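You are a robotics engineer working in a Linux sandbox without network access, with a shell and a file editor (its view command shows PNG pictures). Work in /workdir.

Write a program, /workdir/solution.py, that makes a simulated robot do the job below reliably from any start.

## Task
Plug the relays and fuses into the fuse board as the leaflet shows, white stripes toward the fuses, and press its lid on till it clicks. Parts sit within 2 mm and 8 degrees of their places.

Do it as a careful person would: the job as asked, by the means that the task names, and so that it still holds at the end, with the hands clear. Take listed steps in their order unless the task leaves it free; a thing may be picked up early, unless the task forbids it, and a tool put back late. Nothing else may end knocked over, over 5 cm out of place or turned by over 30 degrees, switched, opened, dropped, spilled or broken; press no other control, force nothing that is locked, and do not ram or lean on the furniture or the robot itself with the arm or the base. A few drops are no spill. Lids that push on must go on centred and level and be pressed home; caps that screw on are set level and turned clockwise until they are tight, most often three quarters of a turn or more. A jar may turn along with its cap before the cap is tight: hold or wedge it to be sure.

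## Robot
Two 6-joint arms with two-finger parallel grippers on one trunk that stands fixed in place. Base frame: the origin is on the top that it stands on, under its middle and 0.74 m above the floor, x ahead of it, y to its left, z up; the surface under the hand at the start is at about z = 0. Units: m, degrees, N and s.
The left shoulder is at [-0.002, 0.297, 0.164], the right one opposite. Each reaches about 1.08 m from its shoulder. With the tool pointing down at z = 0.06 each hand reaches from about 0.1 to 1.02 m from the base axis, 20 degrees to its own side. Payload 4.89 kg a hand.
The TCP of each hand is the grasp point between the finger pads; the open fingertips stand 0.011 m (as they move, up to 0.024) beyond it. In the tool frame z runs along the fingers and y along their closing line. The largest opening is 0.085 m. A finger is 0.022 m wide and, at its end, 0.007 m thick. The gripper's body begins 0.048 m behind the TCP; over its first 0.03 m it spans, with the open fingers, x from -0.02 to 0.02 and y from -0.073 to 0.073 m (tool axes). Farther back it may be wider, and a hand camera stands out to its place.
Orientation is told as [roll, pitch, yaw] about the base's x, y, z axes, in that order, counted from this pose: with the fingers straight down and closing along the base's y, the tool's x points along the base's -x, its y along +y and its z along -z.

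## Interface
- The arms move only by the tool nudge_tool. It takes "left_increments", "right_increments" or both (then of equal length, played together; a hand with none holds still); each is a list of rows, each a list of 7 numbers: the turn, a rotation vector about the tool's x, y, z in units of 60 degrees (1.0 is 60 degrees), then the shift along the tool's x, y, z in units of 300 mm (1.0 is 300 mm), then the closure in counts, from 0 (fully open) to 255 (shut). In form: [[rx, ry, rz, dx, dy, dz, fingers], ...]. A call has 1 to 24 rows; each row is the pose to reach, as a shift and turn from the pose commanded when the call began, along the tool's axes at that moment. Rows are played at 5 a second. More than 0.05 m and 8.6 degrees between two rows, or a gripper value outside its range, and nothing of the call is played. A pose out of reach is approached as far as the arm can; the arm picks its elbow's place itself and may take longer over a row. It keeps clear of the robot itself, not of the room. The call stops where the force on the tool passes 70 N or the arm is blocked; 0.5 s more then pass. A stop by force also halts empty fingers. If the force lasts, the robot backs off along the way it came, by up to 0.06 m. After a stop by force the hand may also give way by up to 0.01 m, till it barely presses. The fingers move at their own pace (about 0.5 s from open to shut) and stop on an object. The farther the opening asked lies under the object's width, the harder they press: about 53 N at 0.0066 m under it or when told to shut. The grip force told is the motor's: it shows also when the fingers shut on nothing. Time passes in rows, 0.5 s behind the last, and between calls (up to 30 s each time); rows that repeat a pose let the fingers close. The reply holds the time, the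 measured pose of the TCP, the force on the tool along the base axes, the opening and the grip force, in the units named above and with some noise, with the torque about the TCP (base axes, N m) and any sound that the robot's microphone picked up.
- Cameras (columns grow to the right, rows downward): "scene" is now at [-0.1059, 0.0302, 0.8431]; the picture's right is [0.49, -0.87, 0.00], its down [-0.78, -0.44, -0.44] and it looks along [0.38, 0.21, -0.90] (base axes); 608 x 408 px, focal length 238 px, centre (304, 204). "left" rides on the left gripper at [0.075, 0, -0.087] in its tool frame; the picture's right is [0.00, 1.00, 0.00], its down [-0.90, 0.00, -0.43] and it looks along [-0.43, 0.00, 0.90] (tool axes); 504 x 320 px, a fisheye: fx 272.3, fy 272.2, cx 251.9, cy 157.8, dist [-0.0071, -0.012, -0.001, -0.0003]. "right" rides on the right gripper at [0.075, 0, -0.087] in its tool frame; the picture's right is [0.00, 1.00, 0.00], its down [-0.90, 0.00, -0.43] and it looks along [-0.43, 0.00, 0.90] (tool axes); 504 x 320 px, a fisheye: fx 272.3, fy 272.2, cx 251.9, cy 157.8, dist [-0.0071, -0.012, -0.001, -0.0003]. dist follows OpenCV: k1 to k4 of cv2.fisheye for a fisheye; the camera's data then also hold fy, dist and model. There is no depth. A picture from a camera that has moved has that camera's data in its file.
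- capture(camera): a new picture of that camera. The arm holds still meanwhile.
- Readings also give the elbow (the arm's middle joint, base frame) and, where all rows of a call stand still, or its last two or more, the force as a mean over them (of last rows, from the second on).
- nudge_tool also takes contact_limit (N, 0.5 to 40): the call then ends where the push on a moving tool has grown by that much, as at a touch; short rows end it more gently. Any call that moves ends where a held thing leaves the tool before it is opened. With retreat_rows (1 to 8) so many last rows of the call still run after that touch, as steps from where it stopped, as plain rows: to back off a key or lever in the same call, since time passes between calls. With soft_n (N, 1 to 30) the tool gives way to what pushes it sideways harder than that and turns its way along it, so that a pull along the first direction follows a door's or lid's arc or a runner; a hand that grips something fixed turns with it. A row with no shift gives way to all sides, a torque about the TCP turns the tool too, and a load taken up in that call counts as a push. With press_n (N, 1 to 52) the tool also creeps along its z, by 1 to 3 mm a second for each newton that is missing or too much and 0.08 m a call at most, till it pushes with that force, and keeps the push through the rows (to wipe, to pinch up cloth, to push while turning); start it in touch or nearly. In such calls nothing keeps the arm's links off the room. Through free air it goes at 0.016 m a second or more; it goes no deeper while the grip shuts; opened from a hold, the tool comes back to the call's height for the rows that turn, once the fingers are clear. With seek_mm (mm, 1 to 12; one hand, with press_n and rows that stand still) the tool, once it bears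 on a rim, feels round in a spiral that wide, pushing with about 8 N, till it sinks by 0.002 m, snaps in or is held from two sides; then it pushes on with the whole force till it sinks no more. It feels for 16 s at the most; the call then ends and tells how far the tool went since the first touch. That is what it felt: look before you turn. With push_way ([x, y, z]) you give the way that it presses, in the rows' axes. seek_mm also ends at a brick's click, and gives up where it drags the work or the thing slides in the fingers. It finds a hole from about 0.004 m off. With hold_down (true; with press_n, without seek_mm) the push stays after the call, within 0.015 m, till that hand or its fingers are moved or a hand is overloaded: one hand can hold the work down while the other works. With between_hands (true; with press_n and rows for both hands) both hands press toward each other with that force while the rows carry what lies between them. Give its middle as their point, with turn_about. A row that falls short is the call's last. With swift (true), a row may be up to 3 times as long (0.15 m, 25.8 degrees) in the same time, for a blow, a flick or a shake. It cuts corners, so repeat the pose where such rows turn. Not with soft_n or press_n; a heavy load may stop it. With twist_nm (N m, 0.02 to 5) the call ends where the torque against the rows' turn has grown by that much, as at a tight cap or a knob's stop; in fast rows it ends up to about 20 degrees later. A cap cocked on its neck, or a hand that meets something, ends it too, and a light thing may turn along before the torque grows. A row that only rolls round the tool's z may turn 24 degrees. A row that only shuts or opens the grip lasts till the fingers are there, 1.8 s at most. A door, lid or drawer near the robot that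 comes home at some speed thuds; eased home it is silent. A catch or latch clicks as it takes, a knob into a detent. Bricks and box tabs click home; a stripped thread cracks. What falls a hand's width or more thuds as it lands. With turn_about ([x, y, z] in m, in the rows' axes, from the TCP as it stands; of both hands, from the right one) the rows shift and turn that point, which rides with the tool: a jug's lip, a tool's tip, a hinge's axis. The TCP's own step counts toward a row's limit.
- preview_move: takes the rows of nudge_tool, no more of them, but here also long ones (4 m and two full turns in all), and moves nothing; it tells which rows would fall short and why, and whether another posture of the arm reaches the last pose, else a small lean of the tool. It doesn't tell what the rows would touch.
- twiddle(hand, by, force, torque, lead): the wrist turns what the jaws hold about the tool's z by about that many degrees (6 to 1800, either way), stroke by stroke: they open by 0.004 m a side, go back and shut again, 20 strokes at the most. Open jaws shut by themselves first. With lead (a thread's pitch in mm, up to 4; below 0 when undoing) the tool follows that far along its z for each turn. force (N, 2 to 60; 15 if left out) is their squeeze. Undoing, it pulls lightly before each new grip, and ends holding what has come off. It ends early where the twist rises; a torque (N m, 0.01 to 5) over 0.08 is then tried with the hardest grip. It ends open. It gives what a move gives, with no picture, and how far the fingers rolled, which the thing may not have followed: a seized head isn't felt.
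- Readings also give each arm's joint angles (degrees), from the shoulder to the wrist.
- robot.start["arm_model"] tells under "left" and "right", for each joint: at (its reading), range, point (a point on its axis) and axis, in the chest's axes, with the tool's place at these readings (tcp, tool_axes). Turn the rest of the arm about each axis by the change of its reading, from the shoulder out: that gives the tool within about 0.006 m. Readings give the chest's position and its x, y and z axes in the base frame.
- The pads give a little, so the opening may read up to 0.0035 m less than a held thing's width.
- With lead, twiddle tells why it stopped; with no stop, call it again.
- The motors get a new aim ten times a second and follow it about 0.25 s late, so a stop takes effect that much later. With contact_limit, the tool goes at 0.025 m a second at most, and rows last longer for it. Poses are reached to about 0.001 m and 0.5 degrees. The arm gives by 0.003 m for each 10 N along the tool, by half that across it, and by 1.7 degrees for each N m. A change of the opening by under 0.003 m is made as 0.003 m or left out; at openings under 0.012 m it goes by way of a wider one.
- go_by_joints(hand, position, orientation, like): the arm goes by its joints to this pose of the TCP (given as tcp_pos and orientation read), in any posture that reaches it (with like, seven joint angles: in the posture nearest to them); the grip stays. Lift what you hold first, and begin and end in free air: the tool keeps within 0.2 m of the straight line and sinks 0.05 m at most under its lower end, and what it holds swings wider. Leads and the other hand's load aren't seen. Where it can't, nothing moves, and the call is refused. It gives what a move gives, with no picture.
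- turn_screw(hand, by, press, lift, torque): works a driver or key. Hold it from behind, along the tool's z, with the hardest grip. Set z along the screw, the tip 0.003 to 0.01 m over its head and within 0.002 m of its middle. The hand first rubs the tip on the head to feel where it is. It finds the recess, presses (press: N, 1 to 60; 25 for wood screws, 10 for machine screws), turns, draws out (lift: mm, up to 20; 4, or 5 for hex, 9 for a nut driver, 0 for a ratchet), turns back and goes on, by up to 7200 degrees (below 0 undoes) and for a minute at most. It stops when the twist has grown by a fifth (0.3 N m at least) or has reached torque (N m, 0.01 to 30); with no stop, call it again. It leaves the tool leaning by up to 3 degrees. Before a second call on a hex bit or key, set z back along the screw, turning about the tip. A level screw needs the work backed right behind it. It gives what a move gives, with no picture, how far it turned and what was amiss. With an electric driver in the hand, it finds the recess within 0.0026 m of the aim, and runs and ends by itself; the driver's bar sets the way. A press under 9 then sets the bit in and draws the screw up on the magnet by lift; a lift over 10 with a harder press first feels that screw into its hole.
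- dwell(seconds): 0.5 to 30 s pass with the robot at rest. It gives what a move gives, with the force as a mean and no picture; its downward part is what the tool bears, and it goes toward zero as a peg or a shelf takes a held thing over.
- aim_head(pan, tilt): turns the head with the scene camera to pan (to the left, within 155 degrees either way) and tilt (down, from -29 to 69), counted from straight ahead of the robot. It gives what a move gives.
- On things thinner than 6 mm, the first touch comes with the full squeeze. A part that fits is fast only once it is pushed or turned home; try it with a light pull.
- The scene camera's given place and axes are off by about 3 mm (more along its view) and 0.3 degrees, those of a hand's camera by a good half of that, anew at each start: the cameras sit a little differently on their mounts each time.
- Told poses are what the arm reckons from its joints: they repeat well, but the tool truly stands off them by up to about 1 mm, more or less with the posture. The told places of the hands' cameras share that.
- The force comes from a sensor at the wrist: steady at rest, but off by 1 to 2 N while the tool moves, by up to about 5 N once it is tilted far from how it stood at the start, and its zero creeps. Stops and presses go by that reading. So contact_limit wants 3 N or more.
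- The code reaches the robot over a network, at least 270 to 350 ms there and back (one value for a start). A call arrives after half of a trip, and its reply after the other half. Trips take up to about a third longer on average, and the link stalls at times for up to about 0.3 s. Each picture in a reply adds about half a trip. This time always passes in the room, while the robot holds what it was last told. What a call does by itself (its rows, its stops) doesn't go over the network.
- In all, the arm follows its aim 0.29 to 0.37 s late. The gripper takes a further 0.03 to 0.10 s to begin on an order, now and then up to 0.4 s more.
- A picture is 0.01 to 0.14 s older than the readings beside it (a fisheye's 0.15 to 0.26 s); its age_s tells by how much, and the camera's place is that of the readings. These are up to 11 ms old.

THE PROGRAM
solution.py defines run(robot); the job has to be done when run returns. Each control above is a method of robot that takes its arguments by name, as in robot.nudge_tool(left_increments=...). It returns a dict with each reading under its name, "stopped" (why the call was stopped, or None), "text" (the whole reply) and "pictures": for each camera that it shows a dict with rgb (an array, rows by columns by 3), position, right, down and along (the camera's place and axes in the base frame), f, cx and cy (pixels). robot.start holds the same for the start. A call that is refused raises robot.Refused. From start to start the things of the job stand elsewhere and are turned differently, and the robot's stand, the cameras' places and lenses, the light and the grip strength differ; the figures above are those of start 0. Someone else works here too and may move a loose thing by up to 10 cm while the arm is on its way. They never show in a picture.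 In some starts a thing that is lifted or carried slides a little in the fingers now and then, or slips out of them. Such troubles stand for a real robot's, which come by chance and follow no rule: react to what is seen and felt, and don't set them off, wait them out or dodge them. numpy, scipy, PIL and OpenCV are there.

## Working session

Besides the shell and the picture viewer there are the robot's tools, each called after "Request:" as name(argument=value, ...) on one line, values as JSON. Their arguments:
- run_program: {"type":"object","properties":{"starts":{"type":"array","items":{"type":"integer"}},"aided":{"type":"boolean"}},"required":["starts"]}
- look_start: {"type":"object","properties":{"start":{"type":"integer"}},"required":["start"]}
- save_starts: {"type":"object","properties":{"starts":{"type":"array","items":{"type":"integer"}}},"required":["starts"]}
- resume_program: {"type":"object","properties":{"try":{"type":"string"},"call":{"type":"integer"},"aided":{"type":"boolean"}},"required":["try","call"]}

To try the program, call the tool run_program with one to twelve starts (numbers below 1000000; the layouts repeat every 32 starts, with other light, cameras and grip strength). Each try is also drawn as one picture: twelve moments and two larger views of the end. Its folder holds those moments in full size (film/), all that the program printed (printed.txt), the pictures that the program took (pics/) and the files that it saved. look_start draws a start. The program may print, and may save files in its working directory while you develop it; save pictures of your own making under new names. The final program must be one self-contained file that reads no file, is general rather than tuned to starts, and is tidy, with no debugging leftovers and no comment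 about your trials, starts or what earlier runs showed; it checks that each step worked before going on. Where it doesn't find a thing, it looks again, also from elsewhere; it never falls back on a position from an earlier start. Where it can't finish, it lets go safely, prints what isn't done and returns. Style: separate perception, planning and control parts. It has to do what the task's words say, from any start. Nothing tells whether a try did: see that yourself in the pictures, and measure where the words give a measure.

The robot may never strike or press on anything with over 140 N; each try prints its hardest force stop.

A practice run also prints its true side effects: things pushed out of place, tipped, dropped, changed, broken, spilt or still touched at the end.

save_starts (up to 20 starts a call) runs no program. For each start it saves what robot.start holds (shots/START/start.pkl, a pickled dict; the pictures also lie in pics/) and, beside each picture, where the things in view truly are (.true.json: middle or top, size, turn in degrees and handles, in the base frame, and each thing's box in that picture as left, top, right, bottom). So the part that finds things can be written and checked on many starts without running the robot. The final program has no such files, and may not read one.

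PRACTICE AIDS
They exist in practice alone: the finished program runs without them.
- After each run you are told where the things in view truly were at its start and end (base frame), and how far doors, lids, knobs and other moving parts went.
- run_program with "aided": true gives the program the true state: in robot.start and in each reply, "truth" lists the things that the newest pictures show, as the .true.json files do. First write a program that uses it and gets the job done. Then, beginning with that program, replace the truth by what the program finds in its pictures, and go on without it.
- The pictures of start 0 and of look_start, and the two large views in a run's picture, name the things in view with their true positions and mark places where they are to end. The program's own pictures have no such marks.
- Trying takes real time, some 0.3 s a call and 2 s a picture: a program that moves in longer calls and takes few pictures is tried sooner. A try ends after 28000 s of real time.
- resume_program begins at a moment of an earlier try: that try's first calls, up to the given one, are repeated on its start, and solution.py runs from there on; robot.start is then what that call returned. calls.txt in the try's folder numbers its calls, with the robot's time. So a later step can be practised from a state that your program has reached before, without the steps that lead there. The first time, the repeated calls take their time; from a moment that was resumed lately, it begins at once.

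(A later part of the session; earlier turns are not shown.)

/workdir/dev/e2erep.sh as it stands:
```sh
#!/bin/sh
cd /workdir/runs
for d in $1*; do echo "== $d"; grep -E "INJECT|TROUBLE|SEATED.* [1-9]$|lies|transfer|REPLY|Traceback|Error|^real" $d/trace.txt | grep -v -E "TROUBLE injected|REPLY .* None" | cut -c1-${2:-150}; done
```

Request:
run_program(starts=[135,136,137,138,139,140,141,142,143,144,145,146], aided=true)

```text
start 135: the program ran to its end; ended at 1137 s after 571 calls; force stops 0; side effects: none; picture: runs/039_start135/film.png
truly, at the start (base frame, m): large blue fuse middle [0.052, -0.191, 0.022], turned -69.0 degrees; large yellow fuse middle [0.094, -0.134, 0.022], turned -69.0 degrees; large red fuse middle [0.025, -0.12, 0.022], turned -69.0 degrees; large green fuse middle [0.121, -0.205, 0.022], turned -69.0 degrees; large orange fuse middle [0.038, -0.155, 0.022], turned -69.0 degrees; black relay middle [0.076, 0.198, 0.026], turned -56.0 degrees; green relay middle [0.042, 0.248, 0.026], turned -56.0 degrees; black relay middle [0.126, 0.232, 0.026], turned -56.0 degrees; clear lid middle [0.257, 0.258, 0.032], turned -95.0 degrees; fuse board leaflet middle [0.494, -0.093, 0.133], turned -90.0 degrees
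truly, at the end (base frame, m): large blue fuse middle [0.157, 0.072, 0.045], turned -90.0 degrees; large yellow fuse middle [0.157, 0.049, 0.044], turned 90.0 degrees; large red fuse middle [0.157, 0.026, 0.045], turned -90.0 degrees; large green fuse middle [0.157, 0.003, 0.044], turned -90.0 degrees; large orange fuse middle [0.157, -0.02, 0.044], turned -90.0 degrees; small yellow fuse middle [0.157, -0.041, 0.043], turned -90.0 degrees; small red fuse middle [0.157, -0.06, 0.043], turned -90.0 degrees; small blue fuse middle [0.157, -0.079, 0.043], turned -90.0 degrees; black relay middle [0.207, 0.066, 0.048], turned -90.0 degrees; grey relay middle [0.207, 0.022, 0.048], turned -90.0 degrees; green relay middle [0.207, -0.022, 0.048], turned -90.0 degrees; black relay middle [0.207, -0.066, 0.048], turned -90.0 degrees; clear lid middle [0.18, 0.0, 0.064], turned -90.0 degrees

start 136: the program ran to its end; ended at 1215 s after 579 calls; force stops 0; side effects: none; picture: runs/039_start136/film.png
truly, at the start (base frame, m): large blue fuse middle [0.173, -0.278, 0.022], turned -117.0 degrees; large yellow fuse middle [0.244, -0.271, 0.022], turned -117.0 degrees; large red fuse middle [0.207, -0.21, 0.022], turned -117.0 degrees; large green fuse middle [0.21, -0.339, 0.022], turned -117.0 degrees; large orange fuse middle [0.19, -0.244, 0.022], turned -117.0 degrees; small yellow fuse middle [0.227, -0.305, 0.021], turned -117.0 degrees; small red fuse middle [0.156, -0.312, 0.021], turned -117.0 degrees; small blue fuse middle [0.261, -0.237, 0.021], turned -117.0 degrees; black relay middle [0.044, 0.185, 0.026], turned -97.0 degrees; grey relay middle [0.112, 0.237, 0.026], turned -97.0 degrees; green relay middle [0.052, 0.245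, 0.026], turned -97.0 degrees; black relay middle [0.104, 0.177, 0.026], turned -97.0 degrees; clear lid middle [0.298, 0.249, 0.032], turned -86.0 degrees; fuse board leaflet middle [0.426, -0.097, 0.133], turned -89.0 degrees; fuse block middle [0.208, -0.275, 0.009], turned -117.0 degrees
truly, at the end (base frame, m): large blue fuse middle [0.157, 0.072, 0.044], turned -90.0 degrees; large yellow fuse middle [0.157, 0.049, 0.044], turned -90.0 degrees; large red fuse middle [0.157, 0.026, 0.045], turned -90.0 degrees; large green fuse middle [0.157, 0.003, 0.045], turned -90.0 degrees; large orange fuse middle [0.157, -0.02, 0.044], turned -90.0 degrees; small yellow fuse middle [0.157, -0.041, 0.043], turned -90.0 degrees; small red fuse middle [0.157, -0.06, 0.043], turned -90.0 degrees; black relay middle [0.207, -0.066, 0.048], turned -90.0 degrees; grey relay middle [0.207, 0.022, 0.048], turned -90.0 degrees; green relay middle [0.207, -0.022, 0.048], turned -90.0 degrees; black relay middle [0.207, 0.066, 0.048], turned -90.0 degrees; clear lid middle [0.298, 0.249, 0.032], turned -86.0 degrees
Not done: the small 15 A fuse (the arm can't get a grip on it where it fell).
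Not done: the lid (parts are missing under it).

start 137: the program ran to its end; ended at 1239 s after 1550 calls; force stops 0; side effects: none; picture: runs/039_start137/film.png
truly, at the start (base frame, m): large blue fuse middle [0.183, -0.261, 0.022], turned -54.0 degrees; large yellow fuse middle [0.209, -0.195, 0.022], turned -54.0 degrees; large red fuse middle [0.138, -0.2, 0.022], turned -54.0 degrees; large green fuse middle [0.254, -0.256, 0.022], turned -54.0 degrees; large orange fuse middle [0.161, -0.23, 0.022], turned -54.0 degrees; small yellow fuse middle [0.231, -0.225, 0.021], turned -54.0 degrees; small red fuse middle [0.205, -0.292, 0.021], turned -54.0 degrees; small blue fuse middle [0.186, -0.164, 0.021], turned -54.0 degrees; black relay middle [0.017, 0.155, 0.026], turned -123.0 degrees; grey relay middle [0.1, 0.173, 0.026], turned -123.0 degrees; green relay middle [0.05, 0.205, 0.026], turned -123.0 degrees; black relay middle [0.067, 0.122, 0.026], turned -123.0 degrees; clear lid middle [0.254, 0.271, 0.032], turned -76.0 degrees; fuse board leaflet middle [0.484, -0.011, 0.133], turned -87.0 degrees; fuse block middle [0.196, -0.228, 0.009], turned -54.0 degrees
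truly, at the end (base frame, m): large blue fuse middle [0.183, -0.261, 0.022], turned -54.0 degrees; large yellow fuse middle [0.209, -0.195, 0.022], turned -54.0 degrees; large red fuse middle [0.138, -0.2, 0.022], turned -54.0 degrees; large green fuse middle [0.254, -0.256, 0.022], turned -54.0 degrees; small yellow fuse middle [0.231, -0.225, 0.021], turned -54.0 degrees; small red fuse middle [0.205, -0.292, 0.021], turned -54.0 degrees; small blue fuse middle [0.186, -0.164, 0.021], turned -54.0 degrees; black relay middle [-0.048, 0.109, 0.019], turned 46.0 degrees; grey relay middle [0.207, 0.022, 0.048], turned -90.0 degrees; green relay middle [0.207, -0.022, 0.048], turned -90.0 degrees; black relay middle [0.207, 0.066, 0.048], turned -90.0 degrees; clear lid middle [0.254, 0.271, 0.032], turned -76.0 degrees; relay block middle [0.059, 0.164, 0.009], turned -123.0 degrees
Not done: the HORN relay (the right arm fell short).
Not done: looking over the bench (the right arm fell short).
Not done: the large 40 A fuse (the right arm fell short).
Not done: the large 30 A fuse (the right arm fell short).
Not done: the large 50 A fuse (the right arm fell short).
Not done: the large 20 A fuse (the right arm fell short).
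Not done: the large 60 A fuse (the right arm fell short).
Not done: the small 15 A fuse (the right arm fell short).
Not done: the small 10 A fuse (the right arm fell short).
Not done: the small 20 A fuse (the right arm fell short).
Not done: the lid (parts are missing under it).
Not done: parking the arm (the right arm fell short).

start 138: the program ran to its end; ended at 851 s after 454 calls; force stops 0; side effects: none; picture: runs/039_start138/film.png
truly, at the start (base frame, m): large blue fuse middle [0.198, -0.309, 0.022], turned -95.0 degrees; large yellow fuse middle [0.261, -0.277, 0.022], turned -95.0 degrees; large red fuse middle [0.205, -0.233, 0.022], turned -95.0 degrees; large green fuse middle [0.254, -0.352, 0.022], turned -95.0 degrees; large orange fuse middle [0.201, -0.271, 0.022], turned -95.0 degrees; small yellow fuse middle [0.257, -0.314, 0.021], turned -95.0 degrees; small red fuse middle [0.194, -0.347, 0.021], turned -95.0 degrees; small blue fuse middle [0.264, -0.239, 0.021], turned -95.0 degrees; black relay middle [0.034, 0.135, 0.026], turned -114.0 degrees; grey relay middle [0.113, 0.166, 0.026], turned -114.0 degrees; green relay middle [0.058, 0.19, 0.026], turned -114.0 degrees; black relay middle [0.089, 0.111, 0.026], turned -114.0 degrees; clear lid middle [0.252, 0.271, 0.032], turned -101.0 degrees; fuse board leaflet middle [0.482, 0.018, 0.133], turned -98.0 degrees; fuse block middle [0.229, -0.293, 0.009], turned -95.0 degrees
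truly, at the end (base frame, m): large blue fuse middle [0.157, 0.072, 0.045], turned -90.0 degrees; large yellow fuse middle [0.157, 0.049, 0.045], turned -90.0 degrees; large red fuse middle [0.157, 0.026, 0.045], turned -90.0 degrees; large green fuse middle [0.157, 0.003, 0.044], turned -90.0 degrees; large orange fuse middle [0.157, -0.02, 0.044], turned -90.0 degrees; small yellow fuse middle [0.157, -0.041, 0.043], turned -90.0 degrees; small red fuse middle [0.157, -0.06, 0.043], turned -90.0 degrees; small blue fuse middle [0.157, -0.079, 0.043], turned -90.0 degrees; black relay middle [0.207, 0.066, 0.048], turned -90.0 degrees; grey relay middle [0.207, 0.022, 0.048], turned -90.0 degrees; green relay middle [0.207, -0.022, 0.048], turned -90.0 degrees; black relay middle [0.207, -0.066, 0.048], turned -90.0 degrees; clear lid middle [0.18, 0.0, 0.064], turned -90.0 degrees

start 139: the program ran to its end; ended at 1291 s after 844 calls; force stops 0; side effects: none; picture: runs/039_start139/film.png
truly, at the start (base frame, m): large blue fuse middle [0.125, -0.259, 0.022], turned -124.0 degrees; large yellow fuse middle [0.196, -0.261, 0.022], turned -124.0 degrees; large red fuse middle [0.167, -0.196, 0.022], turned -124.0 degrees; large green fuse middle [0.153, -0.324, 0.022], turned -124.0 degrees; large orange fuse middle [0.146, -0.228, 0.022], turned -124.0 degrees; small yellow fuse middle [0.174, -0.293, 0.021], turned -124.0 degrees; small red fuse middle [0.103, -0.291, 0.021], turned -124.0 degrees; small blue fuse middle [0.217, -0.23, 0.021], turned -124.0 degrees; black relay middle [0.066, 0.214, 0.026], turned -94.0 degrees; grey relay middle [0.13, 0.269, 0.026], turned -94.0 degrees; green relay middle [0.07, 0.274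, 0.026], turned -94.0 degrees; black relay middle [0.126, 0.21, 0.026], turned -94.0 degrees; clear lid middle [0.243, 0.259, 0.032], turned -89.0 degrees; fuse board leaflet middle [0.466, -0.046, 0.133], turned -83.0 degrees; fuse block middle [0.16, -0.26, 0.009], turned -124.0 degrees
truly, at the end (base frame, m): large blue fuse middle [0.157, 0.072, 0.044], turned -90.0 degrees; large yellow fuse middle [0.157, 0.049, 0.044], turned -90.0 degrees; large red fuse middle [0.157, 0.026, 0.044], turned -90.0 degrees; large green fuse middle [0.157, 0.003, 0.045], turned -90.0 degrees; large orange fuse middle [0.157, -0.02, 0.045], turned -90.0 degrees; small yellow fuse middle [0.175, -0.293, 0.021], turned -124.0 degrees; small red fuse middle [0.157, -0.06, 0.043], turned 90.0 degrees; small blue fuse middle [0.157, -0.079, 0.043], turned -90.0 degrees; black relay middle [0.207, 0.066, 0.048], turned -90.0 degrees; grey relay middle [0.132, 0.329, 0.014], turned 112.0 degrees; green relay middle [0.207, -0.022, 0.048], turned -90.0 degrees; black relay middle [0.207, -0.066, 0.048], turned -90.0 degrees; clear lid middle [0.243, 0.259, 0.032], turned -89.0 degrees; fuse block middle [0.161, -0.26, 0.009], turned -124.0 degrees; fuse board leaflet middle [0.466, -0.046, 0.133], turned -83.0 degrees; relay block middle [0.098, 0.242, 0.009], turned -94.0 degrees
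Not done: the FAN relay (it is nowhere to be seen).
t.name}", self.fill, socket) for socket in sockets]
               ~~~~~~~~~~~~^^^^^^^^^^^^^^^^^^^^^^^^^^^^^^^^^^^^^^^^^
  File "solution.py", line 1852, in attempt
    step(*arguments)
    ~~~~^^^^^^^^^^^^
  File "solution.py", line 1944, in fill
    raise SystemError('enough')
SystemError: enough

start 140: the program ran to its end; ended at 1295 s after 620 calls; force stops 0; side effects: none; picture: runs/039_start140/film.png
truly, at the start (base frame, m): large blue fuse middle [0.037, -0.192, 0.022], turned -93.0 degrees; large yellow fuse middle [0.099, -0.157, 0.022], turned -93.0 degrees; large red fuse middle [0.041, -0.116, 0.022], turned -93.0 degrees; large green fuse middle [0.095, -0.233, 0.022], turned -93.0 degrees; large orange fuse middle [0.039, -0.154, 0.022], turned -93.0 degrees; small yellow fuse middle [0.097, -0.195, 0.021], turned -93.0 degrees; small blue fuse middle [0.101, -0.12, 0.021], turned -93.0 degrees; black relay middle [0.024, 0.205, 0.026], turned -76.0 degrees; green relay middle [0.01, 0.264, 0.026], turned -76.0 degrees; black relay middle [0.082, 0.22, 0.026], turned -76.0 degrees; clear lid middle [0.27, 0.274, 0.032], turned -58.0 degrees; fuse board leaflet middle [0.39, -0.08, 0.133], turned -82.0 degrees
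truly, at the end (base frame, m): large blue fuse middle [0.157, 0.072, 0.044], turned -90.0 degrees; large yellow fuse middle [0.157, 0.049, 0.045], turned -90.0 degrees; large red fuse middle [0.157, 0.026, 0.045], turned -90.0 degrees; large green fuse middle [0.157, 0.003, 0.045], turned -90.0 degrees; large orange fuse middle [0.084, 0.015, 0.004], turned 137.0 degrees; small yellow fuse middle [0.157, -0.041, 0.043], turned -90.0 degrees; small red fuse middle [0.157, -0.06, 0.043], turned -90.0 degrees; small blue fuse middle [0.157, -0.079, 0.043], turned -90.0 degrees; black relay middle [0.207, 0.066, 0.048], turned -90.0 degrees; grey relay middle [0.207, 0.022, 0.048], turned -90.0 degrees; green relay middle [0.207, -0.022, 0.048], turned -90.0 degrees; black relay middle [0.207, -0.066, 0.048], turned -90.0 degrees; clear lid middle [0.27, 0.274, 0.032], turned -58.0 degrees
Not done: the large 40 A fuse (it is nowhere to be seen).
Not done: the lid (parts are missing under it).

start 141: the program ran to its end; ended at 1368 s after 776 calls; force stops 0; side effects: none; picture: runs/039_start141/film.png
truly, at the start (base frame, m): large blue fuse middle [0.054, -0.199, 0.022], turned -62.0 degrees; large yellow fuse middle [0.089, -0.138, 0.022], turned -62.0 degrees; large red fuse middle [0.019, -0.132, 0.022], turned -62.0 degrees; large green fuse middle [0.125, -0.205, 0.022], turned -62.0 degrees; large orange fuse middle [0.036, -0.166, 0.022], turned -62.0 degrees; small yellow fuse middle [0.107, -0.171, 0.021], turned -62.0 degrees; small red fuse middle [0.072, -0.233, 0.021], turned -62.0 degrees; small blue fuse middle [0.072, -0.104, 0.021], turned -62.0 degrees; black relay middle [0.069, 0.154, 0.026], turned -92.0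 degrees; grey relay middle [0.131, 0.212, 0.026], turned -92.0 degrees; green relay middle [0.071, 0.214, 0.026], turned -92.0 degrees; black relay middle [0.129, 0.152, 0.026], turned -92.0 degrees; clear lid middle [0.25, 0.258, 0.032], turned -85.0 degrees; fuse board leaflet middle [0.462, -0.125, 0.133], turned -70.0 degrees
truly, at the end (base frame, m): large blue fuse middle [0.157, 0.072, 0.045], turned -90.0 degrees; large yellow fuse middle [0.157, 0.049, 0.045], turned -90.0 degrees; large red fuse middle [0.157, 0.026, 0.045], turned -90.0 degrees; large green fuse middle [0.157, 0.003, 0.044], turned -90.0 degrees; large orange fuse middle [0.157, -0.02, 0.045], turned -90.0 degrees; small yellow fuse middle [0.157, -0.041, 0.043], turned -90.0 degrees; small red fuse middle [0.157, -0.06, 0.043], turned -90.0 degrees; small blue fuse middle [0.072, -0.102, 0.028], turned -59.0 degrees; black relay middle [0.207, 0.066, 0.048], turned -90.0 degrees; grey relay middle [0.207, 0.022, 0.048], turned -90.0 degrees; green relay middle [0.207, -0.022, 0.048], turned -90.0 degrees; black relay middle [0.207, -0.066, 0.048], turned -90.0 degrees; clear lid middle [0.25, 0.258, 0.032], turned -85.0 degrees
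Not done: the small 15 A fuse (it does not click home).
Not done: the lid (parts are missing under it).

start 142: the program ran to its end; ended at 1692 s after 885 calls; force stops 0; side effects: none; picture: runs/039_start142/film.png
truly, at the start (base frame, m): large blue fuse middle [0.041, -0.192, 0.022], turned -123.0 degrees; large yellow fuse middle [0.112, -0.192, 0.022], turned -123.0 degrees; large red fuse middle [0.082, -0.128, 0.022], turned -123.0 degrees; large green fuse middle [0.071, -0.256, 0.022], turned -123.0 degrees; large orange fuse middle [0.061, -0.16, 0.022], turned -123.0 degrees; small yellow fuse middle [0.091, -0.224, 0.021], turned -123.0 degrees; small blue fuse middle [0.132, -0.16, 0.021], turned -123.0 degrees; black relay middle [0.062, 0.211, 0.026], turned -87.0 degrees; grey relay middle [0.119, 0.274, 0.026], turned -87.0 degrees; black relay middle [0.122, 0.214, 0.026], turned -87.0 degrees; clear lid middle [0.263, 0.232, 0.032], turned -83.0 degrees; fuse board leaflet middle [0.481, 0.005, 0.133], turned -82.0 degrees
truly, at the end (base frame, m): large blue fuse middle [0.041, -0.192, 0.022], turned -123.0 degrees; large yellow fuse middle [0.112, -0.192, 0.022], turned -123.0 degrees; large red fuse middle [0.082, -0.128, 0.022], turned -123.0 degrees; large green fuse middle [0.071, -0.256, 0.022], turned -123.0 degrees; large orange fuse middle [0.061, -0.16, 0.022], turned -123.0 degrees; black relay middle [0.037, 0.062, 0.014], turned -154.0 degrees; grey relay middle [0.207, 0.022, 0.048], turned -90.0 degrees; green relay middle [0.207, -0.022, 0.048], turned -90.0 degrees; black relay middle [0.123, 0.214, 0.026], turned -84.0 degrees; clear lid middle [0.263, 0.232, 0.032], turned -83.0 degrees
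Not done: the START relay (the arm can't get a grip on it where it fell).
Not done: the HORN relay (the arm can't get a grip on it where it fell).
t.name}", self.fill, socket) for socket in sockets]
               ~~~~~~~~~~~~^^^^^^^^^^^^^^^^^^^^^^^^^^^^^^^^^^^^^^^^^
  File "solution.py", line 1852, in attempt
    step(*arguments)
    ~~~~^^^^^^^^^^^^
  File "solution.py", line 1944, in fill
    raise SystemError('enough')
SystemError: enough

start 143: the program ran to its end; ended at 1366 s after 653 calls; force stops 0; side effects: none; picture: runs/039_start143/film.png
truly, at the start (base frame, m): large blue fuse middle [0.09, -0.257, 0.022], turned -100.0 degrees; large yellow fuse middle [0.156, -0.231, 0.022], turned -100.0 degrees; large red fuse middle [0.104, -0.183, 0.022], turned -100.0 degrees; large green fuse middle [0.143, -0.305, 0.022], turned -100.0 degrees; large orange fuse middle [0.097, -0.22, 0.022], turned -100.0 degrees; small yellow fuse middle [0.149, -0.268, 0.021], turned -100.0 degrees; small red fuse middle [0.083, -0.295, 0.021], turned -100.0 degrees; small blue fuse middle [0.163, -0.193, 0.021], turned -100.0 degrees; black relay middle [0.04, 0.128, 0.026], turned -84.0 degrees; grey relay middle [0.093, 0.194, 0.026], turned -84.0 degrees; green relay middle [0.033, 0.188, 0.026], turned -84.0 degrees; black relay middle [0.099, 0.134, 0.026], turned -84.0 degrees; clear lid middle [0.313, 0.267, 0.032], turned -107.0 degrees; fuse board leaflet middle [0.398, -0.088, 0.133], turned -104.0 degrees; fuse block middle [0.123, -0.244, 0.009], turned -100.0 degrees
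truly, at the end (base frame, m): 
Not done: the START relay (it is nowhere to be seen).
Not done: the HORN relay (it is nowhere to be seen).
Not done: the lid (parts are missing under it).

start 144: the program ran to its end; ended at 1996 s after 834 calls; force stops 0; side effects: fb relay on the floor; picture: runs/039_start144/film.png
truly, at the start (base frame, m): large blue fuse middle [0.054, -0.215, 0.022], turned -74.0 degrees; large yellow fuse middle [0.102, -0.162, 0.022], turned -74.0 degrees; large red fuse middle [0.034, -0.142, 0.022], turned -74.0 degrees; large green fuse middle [0.122, -0.236, 0.022], turned -74.0 degrees; large orange fuse middle [0.044, -0.179, 0.022], turned -74.0 degrees; small yellow fuse middle [0.112, -0.199, 0.021], turned -74.0 degrees; small blue fuse middle [0.091, -0.126, 0.021], turned -74.0 degrees; black relay middle [0.014, 0.174, 0.026], turned -103.0 degrees; grey relay middle [0.086, 0.219, 0.026], turned -103.0 degrees; green relay middle [0.027, 0.232, 0.026], turned -103.0 degrees; black relay middle [0.072, 0.161, 0.026], turned -103.0 degrees; clear lid middle [0.211, 0.245, 0.032], turned -96.0 degrees; fuse board leaflet middle [0.47, 0.132, 0.133], turned -93.0 degrees; fuse block middle [0.078, -0.189, 0.009], turned -74.0 degrees
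truly, at the end (base frame, m): large blue fuse middle [0.054, -0.215, 0.022], turned -74.0 degrees; large yellow fuse middle [0.102, -0.162, 0.022], turned -74.0 degrees; large red fuse middle [0.034, -0.142, 0.022], turned -74.0 degrees; large green fuse middle [0.122, -0.236, 0.022], turned -74.0 degrees; large orange fuse middle [0.031, -0.06, 0.004], turned 51.0 degrees; black relay middle [-0.8, 0.869, -0.726], turned 121.0 degrees; grey relay middle [0.118, 0.187, 0.02], turned -108.0 degrees; green relay middle [0.207, -0.022, 0.048], turned -90.0 degrees; black relay middle [0.072, 0.161, 0.026], turned -103.0 degrees; clear lid middle [0.211, 0.245, 0.032], turned -96.0 degrees
Not done: the START relay (it is nowhere to be seen).
Not done: the FAN relay (it is nowhere to be seen).
Not done: the HORN relay (it is nowhere to be seen).
t.name}", self.fill, socket) for socket in sockets]
               ~~~~~~~~~~~~^^^^^^^^^^^^^^^^^^^^^^^^^^^^^^^^^^^^^^^^^
  File "solution.py", line 1852, in attempt
    step(*arguments)
    ~~~~^^^^^^^^^^^^
  File "solution.py", line 1944, in fill
    raise SystemError('enough')
SystemError: enough

start 145: the program ran to its end; ended at 1020 s after 534 calls; force stops 0; side effects: none; picture: runs/039_start145/film.png
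truly, at the start (base frame, m): large blue fuse middle [0.054, -0.21, 0.022], turned -57.0 degrees; large yellow fuse middle [0.084, -0.146, 0.022], turned -57.0 degrees; large red fuse middle [0.013, -0.147, 0.022], turned -57.0 degrees; large green fuse middle [0.125, -0.21, 0.022], turned -57.0 degrees; large orange fuse middle [0.033, -0.178, 0.022], turned -57.0 degrees; black relay middle [0.047, 0.127, 0.026], turned -105.0 degrees; grey relay middle [0.121, 0.169, 0.026], turned -105.0 degrees; green relay middle [0.063, 0.185, 0.026], turned -105.0 degrees; black relay middle [0.105, 0.111, 0.026], turned -105.0 degrees; clear lid middle [0.249, 0.204, 0.032], turned -84.0 degrees; fuse board leaflet middle [0.476, -0.071, 0.133], turned -87.0 degrees
truly, at the end (base frame, m): large blue fuse middle [0.157, 0.022, 0.044], turned -90.0 degrees; large yellow fuse middle [0.157, -0.001, 0.045], turned -90.0 degrees; large red fuse middle [0.157, -0.024, 0.044], turned -90.0 degrees; large green fuse middle [0.157, -0.047, 0.045], turned -90.0 degrees; large orange fuse middle [0.157, -0.07, 0.045], turned -90.0 degrees; small yellow fuse middle [0.157, -0.091, 0.043], turned -90.0 degrees; small red fuse middle [0.157, -0.11, 0.043], turned -90.0 degrees; small blue fuse middle [0.157, -0.129, 0.043], turned -90.0 degrees; black relay middle [0.207, -0.116, 0.048], turned -90.0 degrees; grey relay middle [0.207, -0.028, 0.048], turned -90.0 degrees; green relay middle [0.207, -0.072, 0.048], turned -90.0 degrees; black relay middle [0.207, 0.016, 0.048], turned -90.0 degrees; clear lid middle [0.18, -0.05, 0.064], turned -90.0 degrees

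start 146: the program ran to its end; ended at 913 s after 467 calls; force stops 0; side effects: none; picture: runs/039_start146/film.png
truly, at the start (base frame, m): large blue fuse middle [0.171, -0.28, 0.022], turned -104.0 degrees; large yellow fuse middle [0.239, -0.257, 0.022], turned -104.0 degrees; large red fuse middle [0.189, -0.206, 0.022], turned -104.0 degrees; large green fuse middle [0.221, -0.331, 0.022], turned -104.0 degrees; large orange fuse middle [0.18, -0.243, 0.022], turned -104.0 degrees; small yellow fuse middle [0.23, -0.294, 0.021], turned -104.0 degrees; small red fuse middle [0.162, -0.317, 0.021], turned -104.0 degrees; small blue fuse middle [0.247, -0.22, 0.021], turned -104.0 degrees; black relay middle [0.079, 0.212, 0.026], turned -70.0 degrees; grey relay middle [0.114, 0.289, 0.026], turned -70.0 degrees; green relay middle [0.058, 0.268, 0.026], turned -70.0 degrees; black relay middle [0.135, 0.233, 0.026], turned -70.0 degrees; clear lid middle [0.255, 0.217, 0.032], turned -95.0 degrees; fuse board leaflet middle [0.487, 0.091, 0.133], turned -102.0 degrees; fuse block middle [0.205, -0.268, 0.009], turned -104.0 degrees
truly, at the end (base frame, m): large blue fuse middle [0.157, 0.072, 0.044], turned -90.0 degrees; large yellow fuse middle [0.157, 0.049, 0.044], turned -90.0 degrees; large red fuse middle [0.157, 0.026, 0.045], turned -90.0 degrees; large green fuse middle [0.157, 0.003, 0.044], turned -90.0 degrees; large orange fuse middle [0.157, -0.02, 0.045], turned -90.0 degrees; small yellow fuse middle [0.157, -0.041, 0.043], turned -90.0 degrees; small red fuse middle [0.157, -0.06, 0.043], turned -90.0 degrees; small blue fuse middle [0.157, -0.079, 0.043], turned 90.0 degrees; black relay middle [0.207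, 0.066, 0.048], turned -90.0 degrees; grey relay middle [0.207, 0.022, 0.048], turned -90.0 degrees; green relay middle [0.207, -0.022, 0.048], turned -90.0 degrees; black relay middle [0.207, -0.066, 0.048], turned -90.0 degrees; clear lid middle [0.18, 0.0, 0.064], turned -90.0 degrees
```

```bash
cd /workdir; for s in 136 137 139 140 141; do dev/e2erep.sh 039_start$s 150 | awk '{k=$0; sub(/^\[[0-9]+\] /,"",k); if (k!=p) print; p=k}' | head -45; done
```

```text
== 039_start136
[92] INJECT drop black 0.0280 0.273 2 [0.08 0.16 0.13]
[145] TROUBLE it is nowhere to be seen
[187] SEATED HORN relay 2
[300] INJECT drop blue 0.0191 0.568 3 [ 0.23 -0.19  0.12]
[354] lies [ 306.3  -206.46    2.55] [ 0. -1. -0.]
[358] TROUBLE the arm can't get a grip on it where it fell
[410] lies [ 306.42 -206.37    2.55] [0. 1. 0.]
[414] TROUBLE the arm can't get a grip on it where it fell
[472] lies [ 306.18 -206.29    2.55] [-0. -1. -0.]
[476] TROUBLE the arm can't get a grip on it where it fell
[525] lies [ 305.9  -206.15    2.55] [-0.  1. -0.]
[529] TROUBLE the arm can't get a grip on it where it fell
real 2032 s
== 039_start137
[101] INJECT drop black 0.0280 0.475 4 [0.11 0.08 0.14]
[222] lies [-47.87 108.21  13.  ] [ 0. -0. -1.]
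[1497] TROUBLE there is no clear way for the arm
[1498] TROUBLE the right arm fell short
real 3879 s
== 039_start139
[55] INJECT drop grey 0.0280 0.320 2 [0.15 0.24 0.13]
[193] lies [137.32 331.24  14.  ] [ 1. -0.  0.]
[348] TROUBLE the arm can't get a grip on it where it fell
[401] TROUBLE it is nowhere to be seen
[724] INJECT drop red 0.0191 0.913 6 [ 0.16 -0.1   0.13]
[775] lies [ 155.23 -130.82    2.55] [ 0. -1. -0.]
[779] transfer [  54.   -210.      2.55] [ 0. -1.  0.] 30.000
[796] lies [  60.   -210.      2.55] [ 0. -1.  0.]
[798] transfer [ 103.8  -290.57   18.  ] [-0.  0.  1.] 30.001
[817] lies [ 103.8  -290.57   24.  ] [-0.  0.  1.]
[844] SEATED small 10 A fuse 1
Traceback (most recent call last):
SystemError: enough
real 2500 s
== 039_start140
[36] INJECT drop black 0.0280 0.506 3 [0.1  0.17 0.13]
[122] lies [30.93 64.93 14.  ] [-0. -1. -0.]
[125] transfer [ 200. -280.   11.] [0. 0. 1.] 45.000
[143] lies [ 200. -280.   24.] [0. 0. 1.]
[169] SEATED START relay 1
[251] INJECT drop orange 0.0292 0.632 4 [ 0.11 -0.09  0.13]
[305] lies [87.97 10.1   4.45] [ 0. -1. -0.]
[309] TROUBLE the arm can't get a grip on it where it fell
[365] lies [87.67  9.69  4.45] [ 0. -1. -0.]
[374] TROUBLE the arm can't get a grip on it where it fell
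[424] TROUBLE it is nowhere to be seen
real 2107 s
== 039_start141
[54] INJECT drop grey 0.0280 0.384 2 [0.15 0.18 0.13]
[185] TROUBLE it is nowhere to be seen
[273] lies [121.32 287.73  14.  ] [ 1.  0. -0.]
[275] transfer [ 270. -280.   11.] [0. 0. 1.] 60.000
[294] lies [ 270. -280.   24.] [0. 0. 1.]
[332] SEATED FAN relay 2
[490] INJECT drop blue 0.0191 0.400 2 [ 0.09 -0.1   0.12]
[534] TROUBLE it does not find its way in
[592] TROUBLE it does not click home
real 2375 s
```

```bash
cd /workdir; for s in 142 143 144 135 138 145 146; do dev/e2erep.sh 039_start$s 150 | awk '{k=$0; sub(/^\[[0-9]+\] /,"",k); if (k!=p) print; p=k}' | head -45; done
```

```text
== 039_start142
[36] INJECT drop black 0.0280 0.542 3 [0.12 0.17 0.13]
[130] lies [42.05 64.64 14.  ] [-0. -1.  0.]
[157] TROUBLE the arm can't get a grip on it where it fell
[220] lies [41.88 64.74 14.  ] [-0. -1.  0.]
[245] TROUBLE the arm can't get a grip on it where it fell
[313] lies [41.95 64.66 14.  ] [-0. -1.  0.]
[341] TROUBLE the arm can't get a grip on it where it fell
[411] lies [41.98 64.7  14.  ] [-0. -1. -0.]
[438] TROUBLE the arm can't get a grip on it where it fell
[488] TROUBLE it is not in its block
[572] lies [41.98 64.74 14.  ] [-0. -1.  0.]
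[600] TROUBLE the arm can't get a grip on it where it fell
[663] lies [41.94 64.77 14.  ] [-0. -1. -0.]
[688] TROUBLE the arm can't get a grip on it where it fell
[756] lies [41.9  64.75 14.  ] [ 0. -1. -0.]
[784] TROUBLE the arm can't get a grip on it where it fell
[851] lies [42.   64.69 14.  ] [-0. -1.  0.]
[878] TROUBLE the arm can't get a grip on it where it fell
Traceback (most recent call last):
SystemError: enough
real 3062 s
== 039_start143
[35] INJECT drop black 0.0280 0.650 4 [0.13 0.1  0.13]
[78] TROUBLE it is nowhere to be seen
[259] TROUBLE it is not in its block
[304] TROUBLE it is nowhere to be seen
[541] INJECT drop blue 0.0292 0.164 1 [ 0.09 -0.26  0.13]
[588] SEATED large 60 A fuse 1
real 2871 s
== 039_start144
[35] REPLY nudge_tool stopped in row 5 (right hand): the held thing left the tool; the commanded pose is now the measured one ['stopped in row 5 (righ
[35] TROUBLE stopped in row 5 (right hand): the held thing left the tool; the commanded pose is now the measured one
[94] TROUBLE it is nowhere to be seen
[273] INJECT drop grey 0.0280 0.534 3 [0.14 0.16 0.13]
[322] lies [117.74 189.38  25.07] [ 0.31 -0.28  0.91]
[327] TROUBLE the arm can't get a grip on it
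[363] TROUBLE it is nowhere to be seen
[483] TROUBLE it is not in its block
[528] TROUBLE it is nowhere to be seen
[683] INJECT drop orange 0.0292 0.880 6 [ 0.15 -0.05  0.13]
[761] TROUBLE it is nowhere to be seen
Traceback (most recent call last):
SystemError: enough
real 4190 s
== 039_start135
[76] INJECT drop green 0.0280 0.920 11 [0.2  0.   0.13]
[127] lies [172.77  35.67  54.03] [-0. -1. -0.]
[131] transfer [ 270. -293.   14.] [ 0. -1.  0.] 0.0000
[148] lies [ 270. -280.   14.] [ 0. -1.  0.]
[150] transfer [ 270. -280.   11.] [0. 0. 1.] 45.000
[167] lies [ 270. -280.   24.] [0. 0. 1.]
[204] SEATED PUMP relay 1
[306] INJECT drop yellow 0.0292 0.348 2 [ 0.11 -0.1   0.13]
[366] lies [  46.81 -165.44   22.45] [ 0. -1.  0.]
[370] transfer [ 270.   -290.8     4.45] [ 0. -1.  0.] 0.0000
[374] TROUBLE it is no longer where it was
[430] lies [  72.51 -150.18   22.45] [ 0. -1. -0.]
[432] transfer [  94.42 -133.46   18.  ] [ 0. -0.  1.] 59.999
[449] lies [  94.42 -133.46   28.8 ] [ 0. -0.  1.]
[467] SEATED large 20 A fuse 2
real 1831 s
== 039_start138
[82] INJECT drop green 0.0280 0.490 4 [0.14 0.12 0.14]
[131] lies [110.8  146.65  42.  ] [ 0. -0.  1.]
[150] SEATED PUMP relay 1
[220] INJECT drop green 0.0292 0.816 9 [ 0.2  -0.1   0.15]
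[269] lies [ 262.56 -127.79    4.45] [ 0. -1. -0.]
[271] transfer [ 254.02 -352.41   18.  ] [-0.  0.  1.] 45.001
[288] lies [ 254.02 -352.41   28.8 ] [-0.  0.  1.]
[304] REPLY nudge_tool stopped in row 2 (left hand): it sank and bears again, or is held from two sides; the commanded pose is now the measured one ['
[308] SEATED large 30 A fuse 1
real 1444 s
== 039_start145
[75] INJECT drop green 0.0280 0.930 8 [ 0.2  -0.04  0.13]
[142] lies [178.54   2.35  54.09] [-1. -0.  0.]
[146] transfer [ 260.81 -289.19   14.  ] [-1.  0.  0.] 0.0000
[164] lies [ 270. -280.   14.] [-1.  0.  0.]
[166] transfer [ 270. -280.   11.] [0. 0. 1.] 45.000
[182] lies [ 270. -280.   24.] [0. 0. 1.]
[205] SEATED PUMP relay 1
[216] TROUBLE it is not in its block
[258] TROUBLE it is nowhere to be seen
[304] SEATED HORN relay 2
[343] INJECT drop green 0.0292 0.261 1 [ 0.12 -0.21  0.13]
[386] SEATED large 30 A fuse 1
real 1787 s
== 039_start146
[73] INJECT drop green 0.0280 0.268 3 [0.11 0.22 0.14]
[122] lies [ 79.95 248.14  42.  ] [-0. -0.  1.]
[141] SEATED PUMP relay 1
[288] INJECT drop blue 0.0191 0.612 3 [ 0.2  -0.15  0.12]
[339] lies [257.8  -97.56   2.55] [-0. -1.  0.]
[343] transfer [  54.   -210.      2.55] [ 0. -1.  0.] 0.0000
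[359] lies [  60.   -210.      2.55] [ 0. -1.  0.]
[361] transfer [ 247.26 -220.09   18.  ] [ 0. -0.  1.] 29.998
[378] lies [ 247.26 -220.09   24.  ] [ 0. -0.  1.]
[398] SEATED small 15 A fuse 1
real 1502 s
```

```bash
cd /workdir/runs/039_start144; ls . film | head -30; sed -n 1,70p trace.txt | cut -c1-200; sed -n 28,50p calls.txt | cut -c1-160
```

```text
.:
calls.txt
film
film.png
log.pkl
pics
printed.txt
solution.py
trace.txt

film:
00_0s.png
01_47s.png
02_94s.png
03_222s.png
04_349s.png
05_615s.png
06_799s.png
07_947s.png
08_1164s.png
09_1503s.png
10_1721s.png
11_1996s.png
[0] step the job
[5] step looking over the bench
[7] sweep 0.906
[7] box 0.745
[7] sweep 0.862
[7] box 0.759
[7] sweep 0.818
[7] box 1.000
[7] sweep 0.853
[7] box 1.000
[7] sweep 0.853
[7] box 1.000
[7] sweep 0.818
[7] box 1.000
[7] sweep 0.994
[7] step the START relay
[20] calibrate [-0.93 -2.2   0.    0.01 -0.06 -0.18  1.25 -0.66  4.87 -0.28  0.01 -0.05] 0.964
[20] calibrate [ 0.04 -2.63  0.    0.01 -0.06  1.86  1.29 -0.66  4.86 -0.28 -0.   -0.01] 0.964
[20] calibrate [-3.96 -2.63  0.    0.01 -0.06  1.86  1.29 -0.66  4.86 -0.28 -0.   -0.01] 0.964
[20] calibrate [ 4.04 -2.63  0.    0.01 -0.06  1.86  1.29 -0.66  4.86 -0.28 -0.   -0.  ] 0.964
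[20] calibrate [ 0.04 -6.63  0.    0.01 -0.06  1.86  1.29 -0.66  4.86 -0.28 -0.   -0.  ] 0.964
[20] calibrate [ 0.04  1.37  0.    0.01 -0.06  1.86  1.29 -0.66  4.86 -0.28 -0.   -0.01] 0.964
[26] locate [ 50.37 196.8 ] -12.678 0.754
[26] scores [0.52 0.77 0.74 0.56]
[26] parts [('black', 28, -13), ('green', 28, -13), ('black', 28, -13), ('grey', 28, -13)]
[27] hold black 0.0009 77.322
[30] measure black [-0.28 -0.22 -0.   -0.   -0.    0.13] 0.986 0.684
[31] settle [-0.2   0.07 -0.63]
[35] REPLY nudge_tool stopped in row 5 (right hand): the held thing left the tool; the commanded pose is now the measured one ['stopped in row 5 (right hand): the held thing left the tool; the command
[35] TROUBLE stopped in row 5 (right hand): the held thing left the tool; the commanded pose is now the measured one
[37] REPLY nudge_tool None ['heard: thud, thud']
[40] sweep 0.863
[40] box 0.750
[40] sweep 0.821
[40] box 1.000
[40] sweep 0.868
[40] box 1.000
[40] sweep 0.868
[40] box 1.000
[40] sweep 0.821
[40] box 1.000
[40] sweep 0.995
[53] calibrate [-0.01  0.12  0.    0.07 -0.   -0.02 -2.41 -1.88 -0.07 -0.15 -0.14  0.  ] 0.975
[53] calibrate [-1.1   2.41  0.    0.07 -0.   -0.15 -2.41 -1.88 -0.07 -0.15 -0.14 -0.  ] 0.975
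[53] calibrate [-5.1   2.41  0.    0.07 -0.   -0.15 -2.41 -1.88 -0.07 -0.15 -0.14 -0.  ] 0.975
[53] calibrate [ 2.9   2.41  0.    0.07 -0.   -0.15 -2.41 -1.88 -0.07 -0.15 -0.14 -0.  ] 0.975
[53] calibrate [-1.1  -1.59  0.    0.07 -0.   -0.15 -2.41 -1.88 -0.07 -0.15 -0.14 -0.  ] 0.975
[53] calibrate [-1.1   6.41  0.    0.07 -0.   -0.15 -2.41 -1.88 -0.07 -0.15 -0.14 -0.  ] 0.975
[59] measure black [ 1.41 -1.11 11.    0.    0.    0.38] 0.158 0.264
[70] locate [ 50.22 196.55] 77.278 0.763
[70] scores [0.72 0.   0.56 0.77]
[70] parts [('black', 28, -13), ('grey', 28, -13), ('green', 28, -13)]
[76] measure black [ 0.22  0.25  0.   -0.   -0.    0.56] 0.824 0.610
[94] patch [ 75. 145.  44.] 0.0000
[94] patch [ 85. 205.  32.] 0.0000
[94] patch [-10.  30.  56.] 0.0000
[94] patch [200. 100.  14.] 0.0000
[94] patch [150. 100.  14.] 0.0000
[94] patch [205.  20.  44.] 0.0000
[94] patch [205. -15.  44.] 0.0000
[94] patch [390. 175.  56.] 0.0000
[94] patch [220. -75.  44.] 0.0000
[94] patch [385. 130.  44.] 0.0000
[94] TROUBLE it is nowhere to be seen
[99] sweep 0.874
[99] box 0.880
[99] sweep 0.839
[99] box 1.000
[99] sweep 0.853
[99] box 1.000
28 57.6 s nudge_tool
29 60.4 s nudge_tool
30 60.7 s capture
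31 63.7 s nudge_tool
32 65.4 s nudge_tool
33 67.6 s nudge_tool
34 68.1 s preview_move
35 69.8 s nudge_tool
36 70.3 s preview_move
37 73.9 s nudge_tool
38 79.4 s nudge_tool
39 81.1 s aim_head
40 81.5 s capture
41 89.0 s nudge_tool
42 89.5 s preview_move
43 93.7 s nudge_tool
44 94.1 s capture
45 94.8 s preview_move
46 99.0 s nudge_tool
47 99.4 s capture
48 100.1 s preview_move
49 104.3 s nudge_tool
50 104.7 s capture
```

View /workdir/runs/039_start144/film.png

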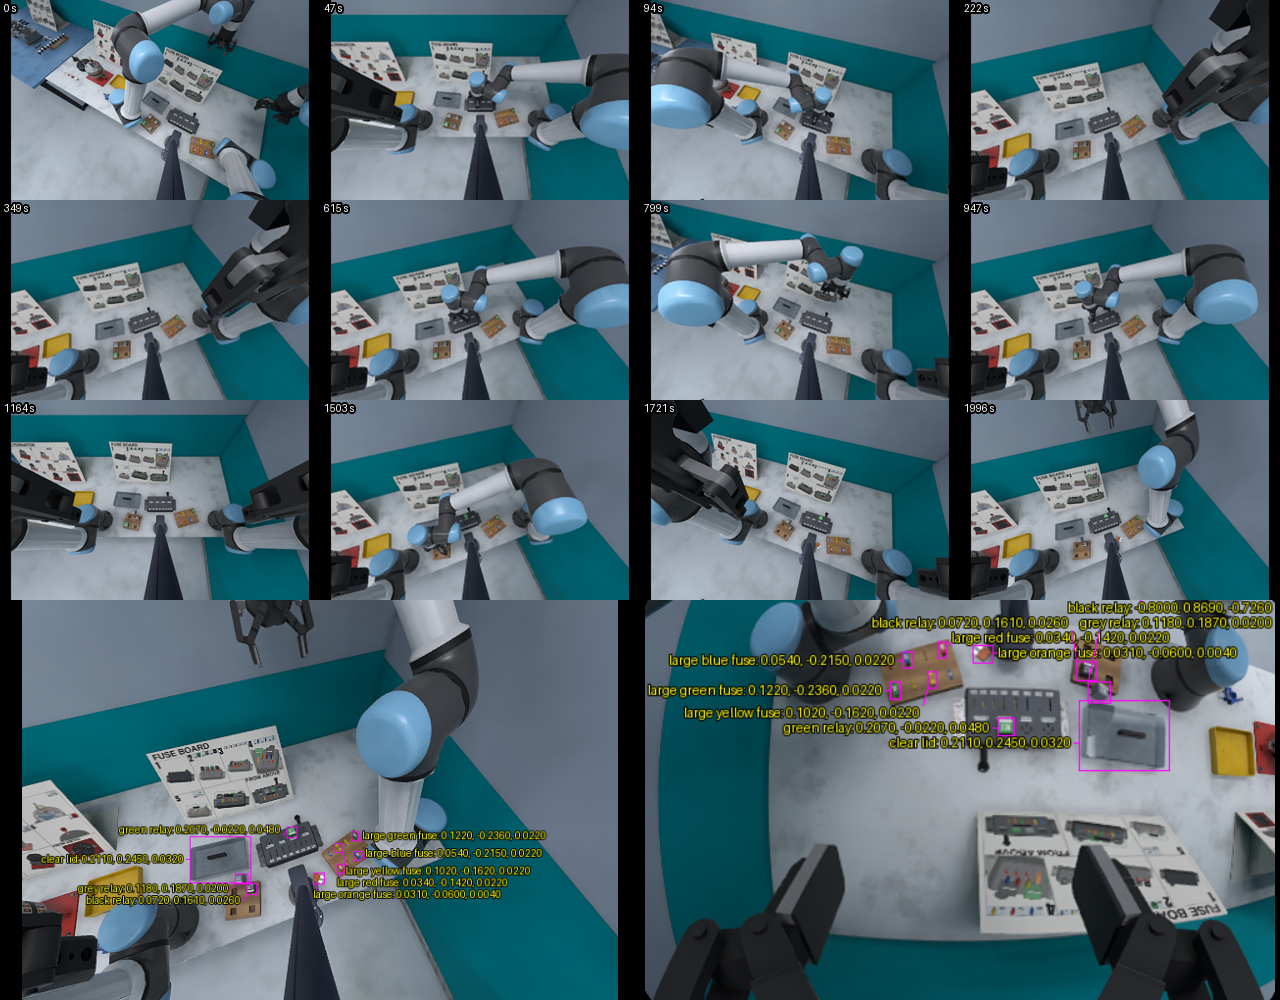

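```bash
cd /workdir/runs; ls -d */ | wc -l; ls */trace.txt | wc -l; grep -l -E "left the tool|slipped out" */trace.txt */printed.txt 2>/dev/null; grep -H -E "TROUBLE.*(left the tool|slipped out)" */trace.txt | cut -c1-140; for d in */; do n=$(wc -l < $d/calls.txt); echo -n "${d%/}:$n "; done | fold -w 200
```

```text
165
132
027_start82/trace.txt
038_start129/trace.txt
038_start134/trace.txt
039_start144/trace.txt
035_start25/printed.txt
027_start82/trace.txt:[297] TROUBLE the right arm did not get there: stopped in row 5 (right hand): the held thing left the tool; the comman
038_start129/trace.txt:[161] TROUBLE the right arm did not get there: stopped in row 6 (right hand): the held thing left the tool; the comma
038_start134/trace.txt:[404] TROUBLE the left arm did not get there: stopped in row 6 (left hand): the held thing left the tool; the command
039_start144/trace.txt:[35] TROUBLE stopped in row 5 (right hand): the held thing left the tool; the commanded pose is now the measured one
002_start1: 004_start1:25 005_start19:24 006_start19:3 007_start19:187 008_start1:51 009_start1:213 010_start1:13 011_start1:253 012_start1:323 013_start1:442 014_start0:9 014_start2:9 014_start3:9 01
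4_start4:9 014_start5:9 014_start6:9 014_start7:9 014_start8:9 014_start9:9 015_start0:343 016_start1:326 016_start2:298 016_start3:326 016_start4:307 017_start10:366 017_start11:323 017_start12:292 0
17_start13:309 017_start14:314 017_start15:290 017_start16:316 017_start5:314 017_start6:204 017_start7:307 017_start8:302 017_start9:309 018_start15:315 018_start2:313 019_start10:314 019_start11:323
 019_start12:304 019_start13:308 019_start17:315 019_start18:304 019_start19:326 019_start33:304 019_start39:736 019_start41:314 019_start46:330 019_start6:314 020_start10:25 020_start19:25 020_start2
:25 020_start7:24 021_start10:25 021_start19:25 021_start2:25 021_start7:24 022_start32:315 022_start34:318 022_start35:313 022_start36:305 022_start37:308 022_start38:320 022_start40:307 022_start42:
315 022_start43:320 022_start44:307 022_start45:306 022_start47:313 023_start48:306 023_start49:309 023_start50:305 023_start51:329 023_start64:314 023_start65:306 023_start66:319 023_start67:345 023_
start68:306 023_start69:309 023_start70:321 023_start71:312 024_start72:304 024_start73:318 025_start74:468 025_start75:465 026_start76:469 026_start77:523 027_start100:302 027_start101:305 027_start7
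8:308 027_start79:316 027_start80:306 027_start81:308 027_start82:337 027_start83:358 027_start96:311 027_start97:306 027_start98:317 027_start99:305 028_start102:317 028_start103:312 028_start104:303
 028_start105:315 028_start106:314 028_start107:319 028_start108:307 028_start109:310 028_start110:309 028_start111:316 028_start112:310 028_start83:333 029_start108:338 030_start108:453 031_start108:
463 032_start108:534 033_start102:435 034_start20:312 034_start21:324 034_start22:307 034_start23:303 034_start24:321 034_start25:364 034_start26:320 034_start27:314 034_start28:308 034_start29:315 03
4_start30:334 034_start31:308 035_start25:79 036_start113:634 036_start114:431 036_start115:654 036_start116:609 036_start117:373 036_start118:488 037_start119:1844 037_start120:1692 037_start121:1825
 037_start122:1715 038_start123:582 038_start124:155 038_start125:611 038_start126:503 038_start127:514 038_start128:489 038_start129:805 038_start130:804 038_start131:818 038_start132:465 038_start13
3:614 038_start134:733 039_start135:571 039_start136:579 039_start137:1550 039_start138:454 039_start139:844 039_start140:620 039_start141:776 039_start142:885 039_start143:653 039_start144:834 039_st
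art145:534 039_start146:467 bash: 002_start1//calls.txt: No such file or directory
```

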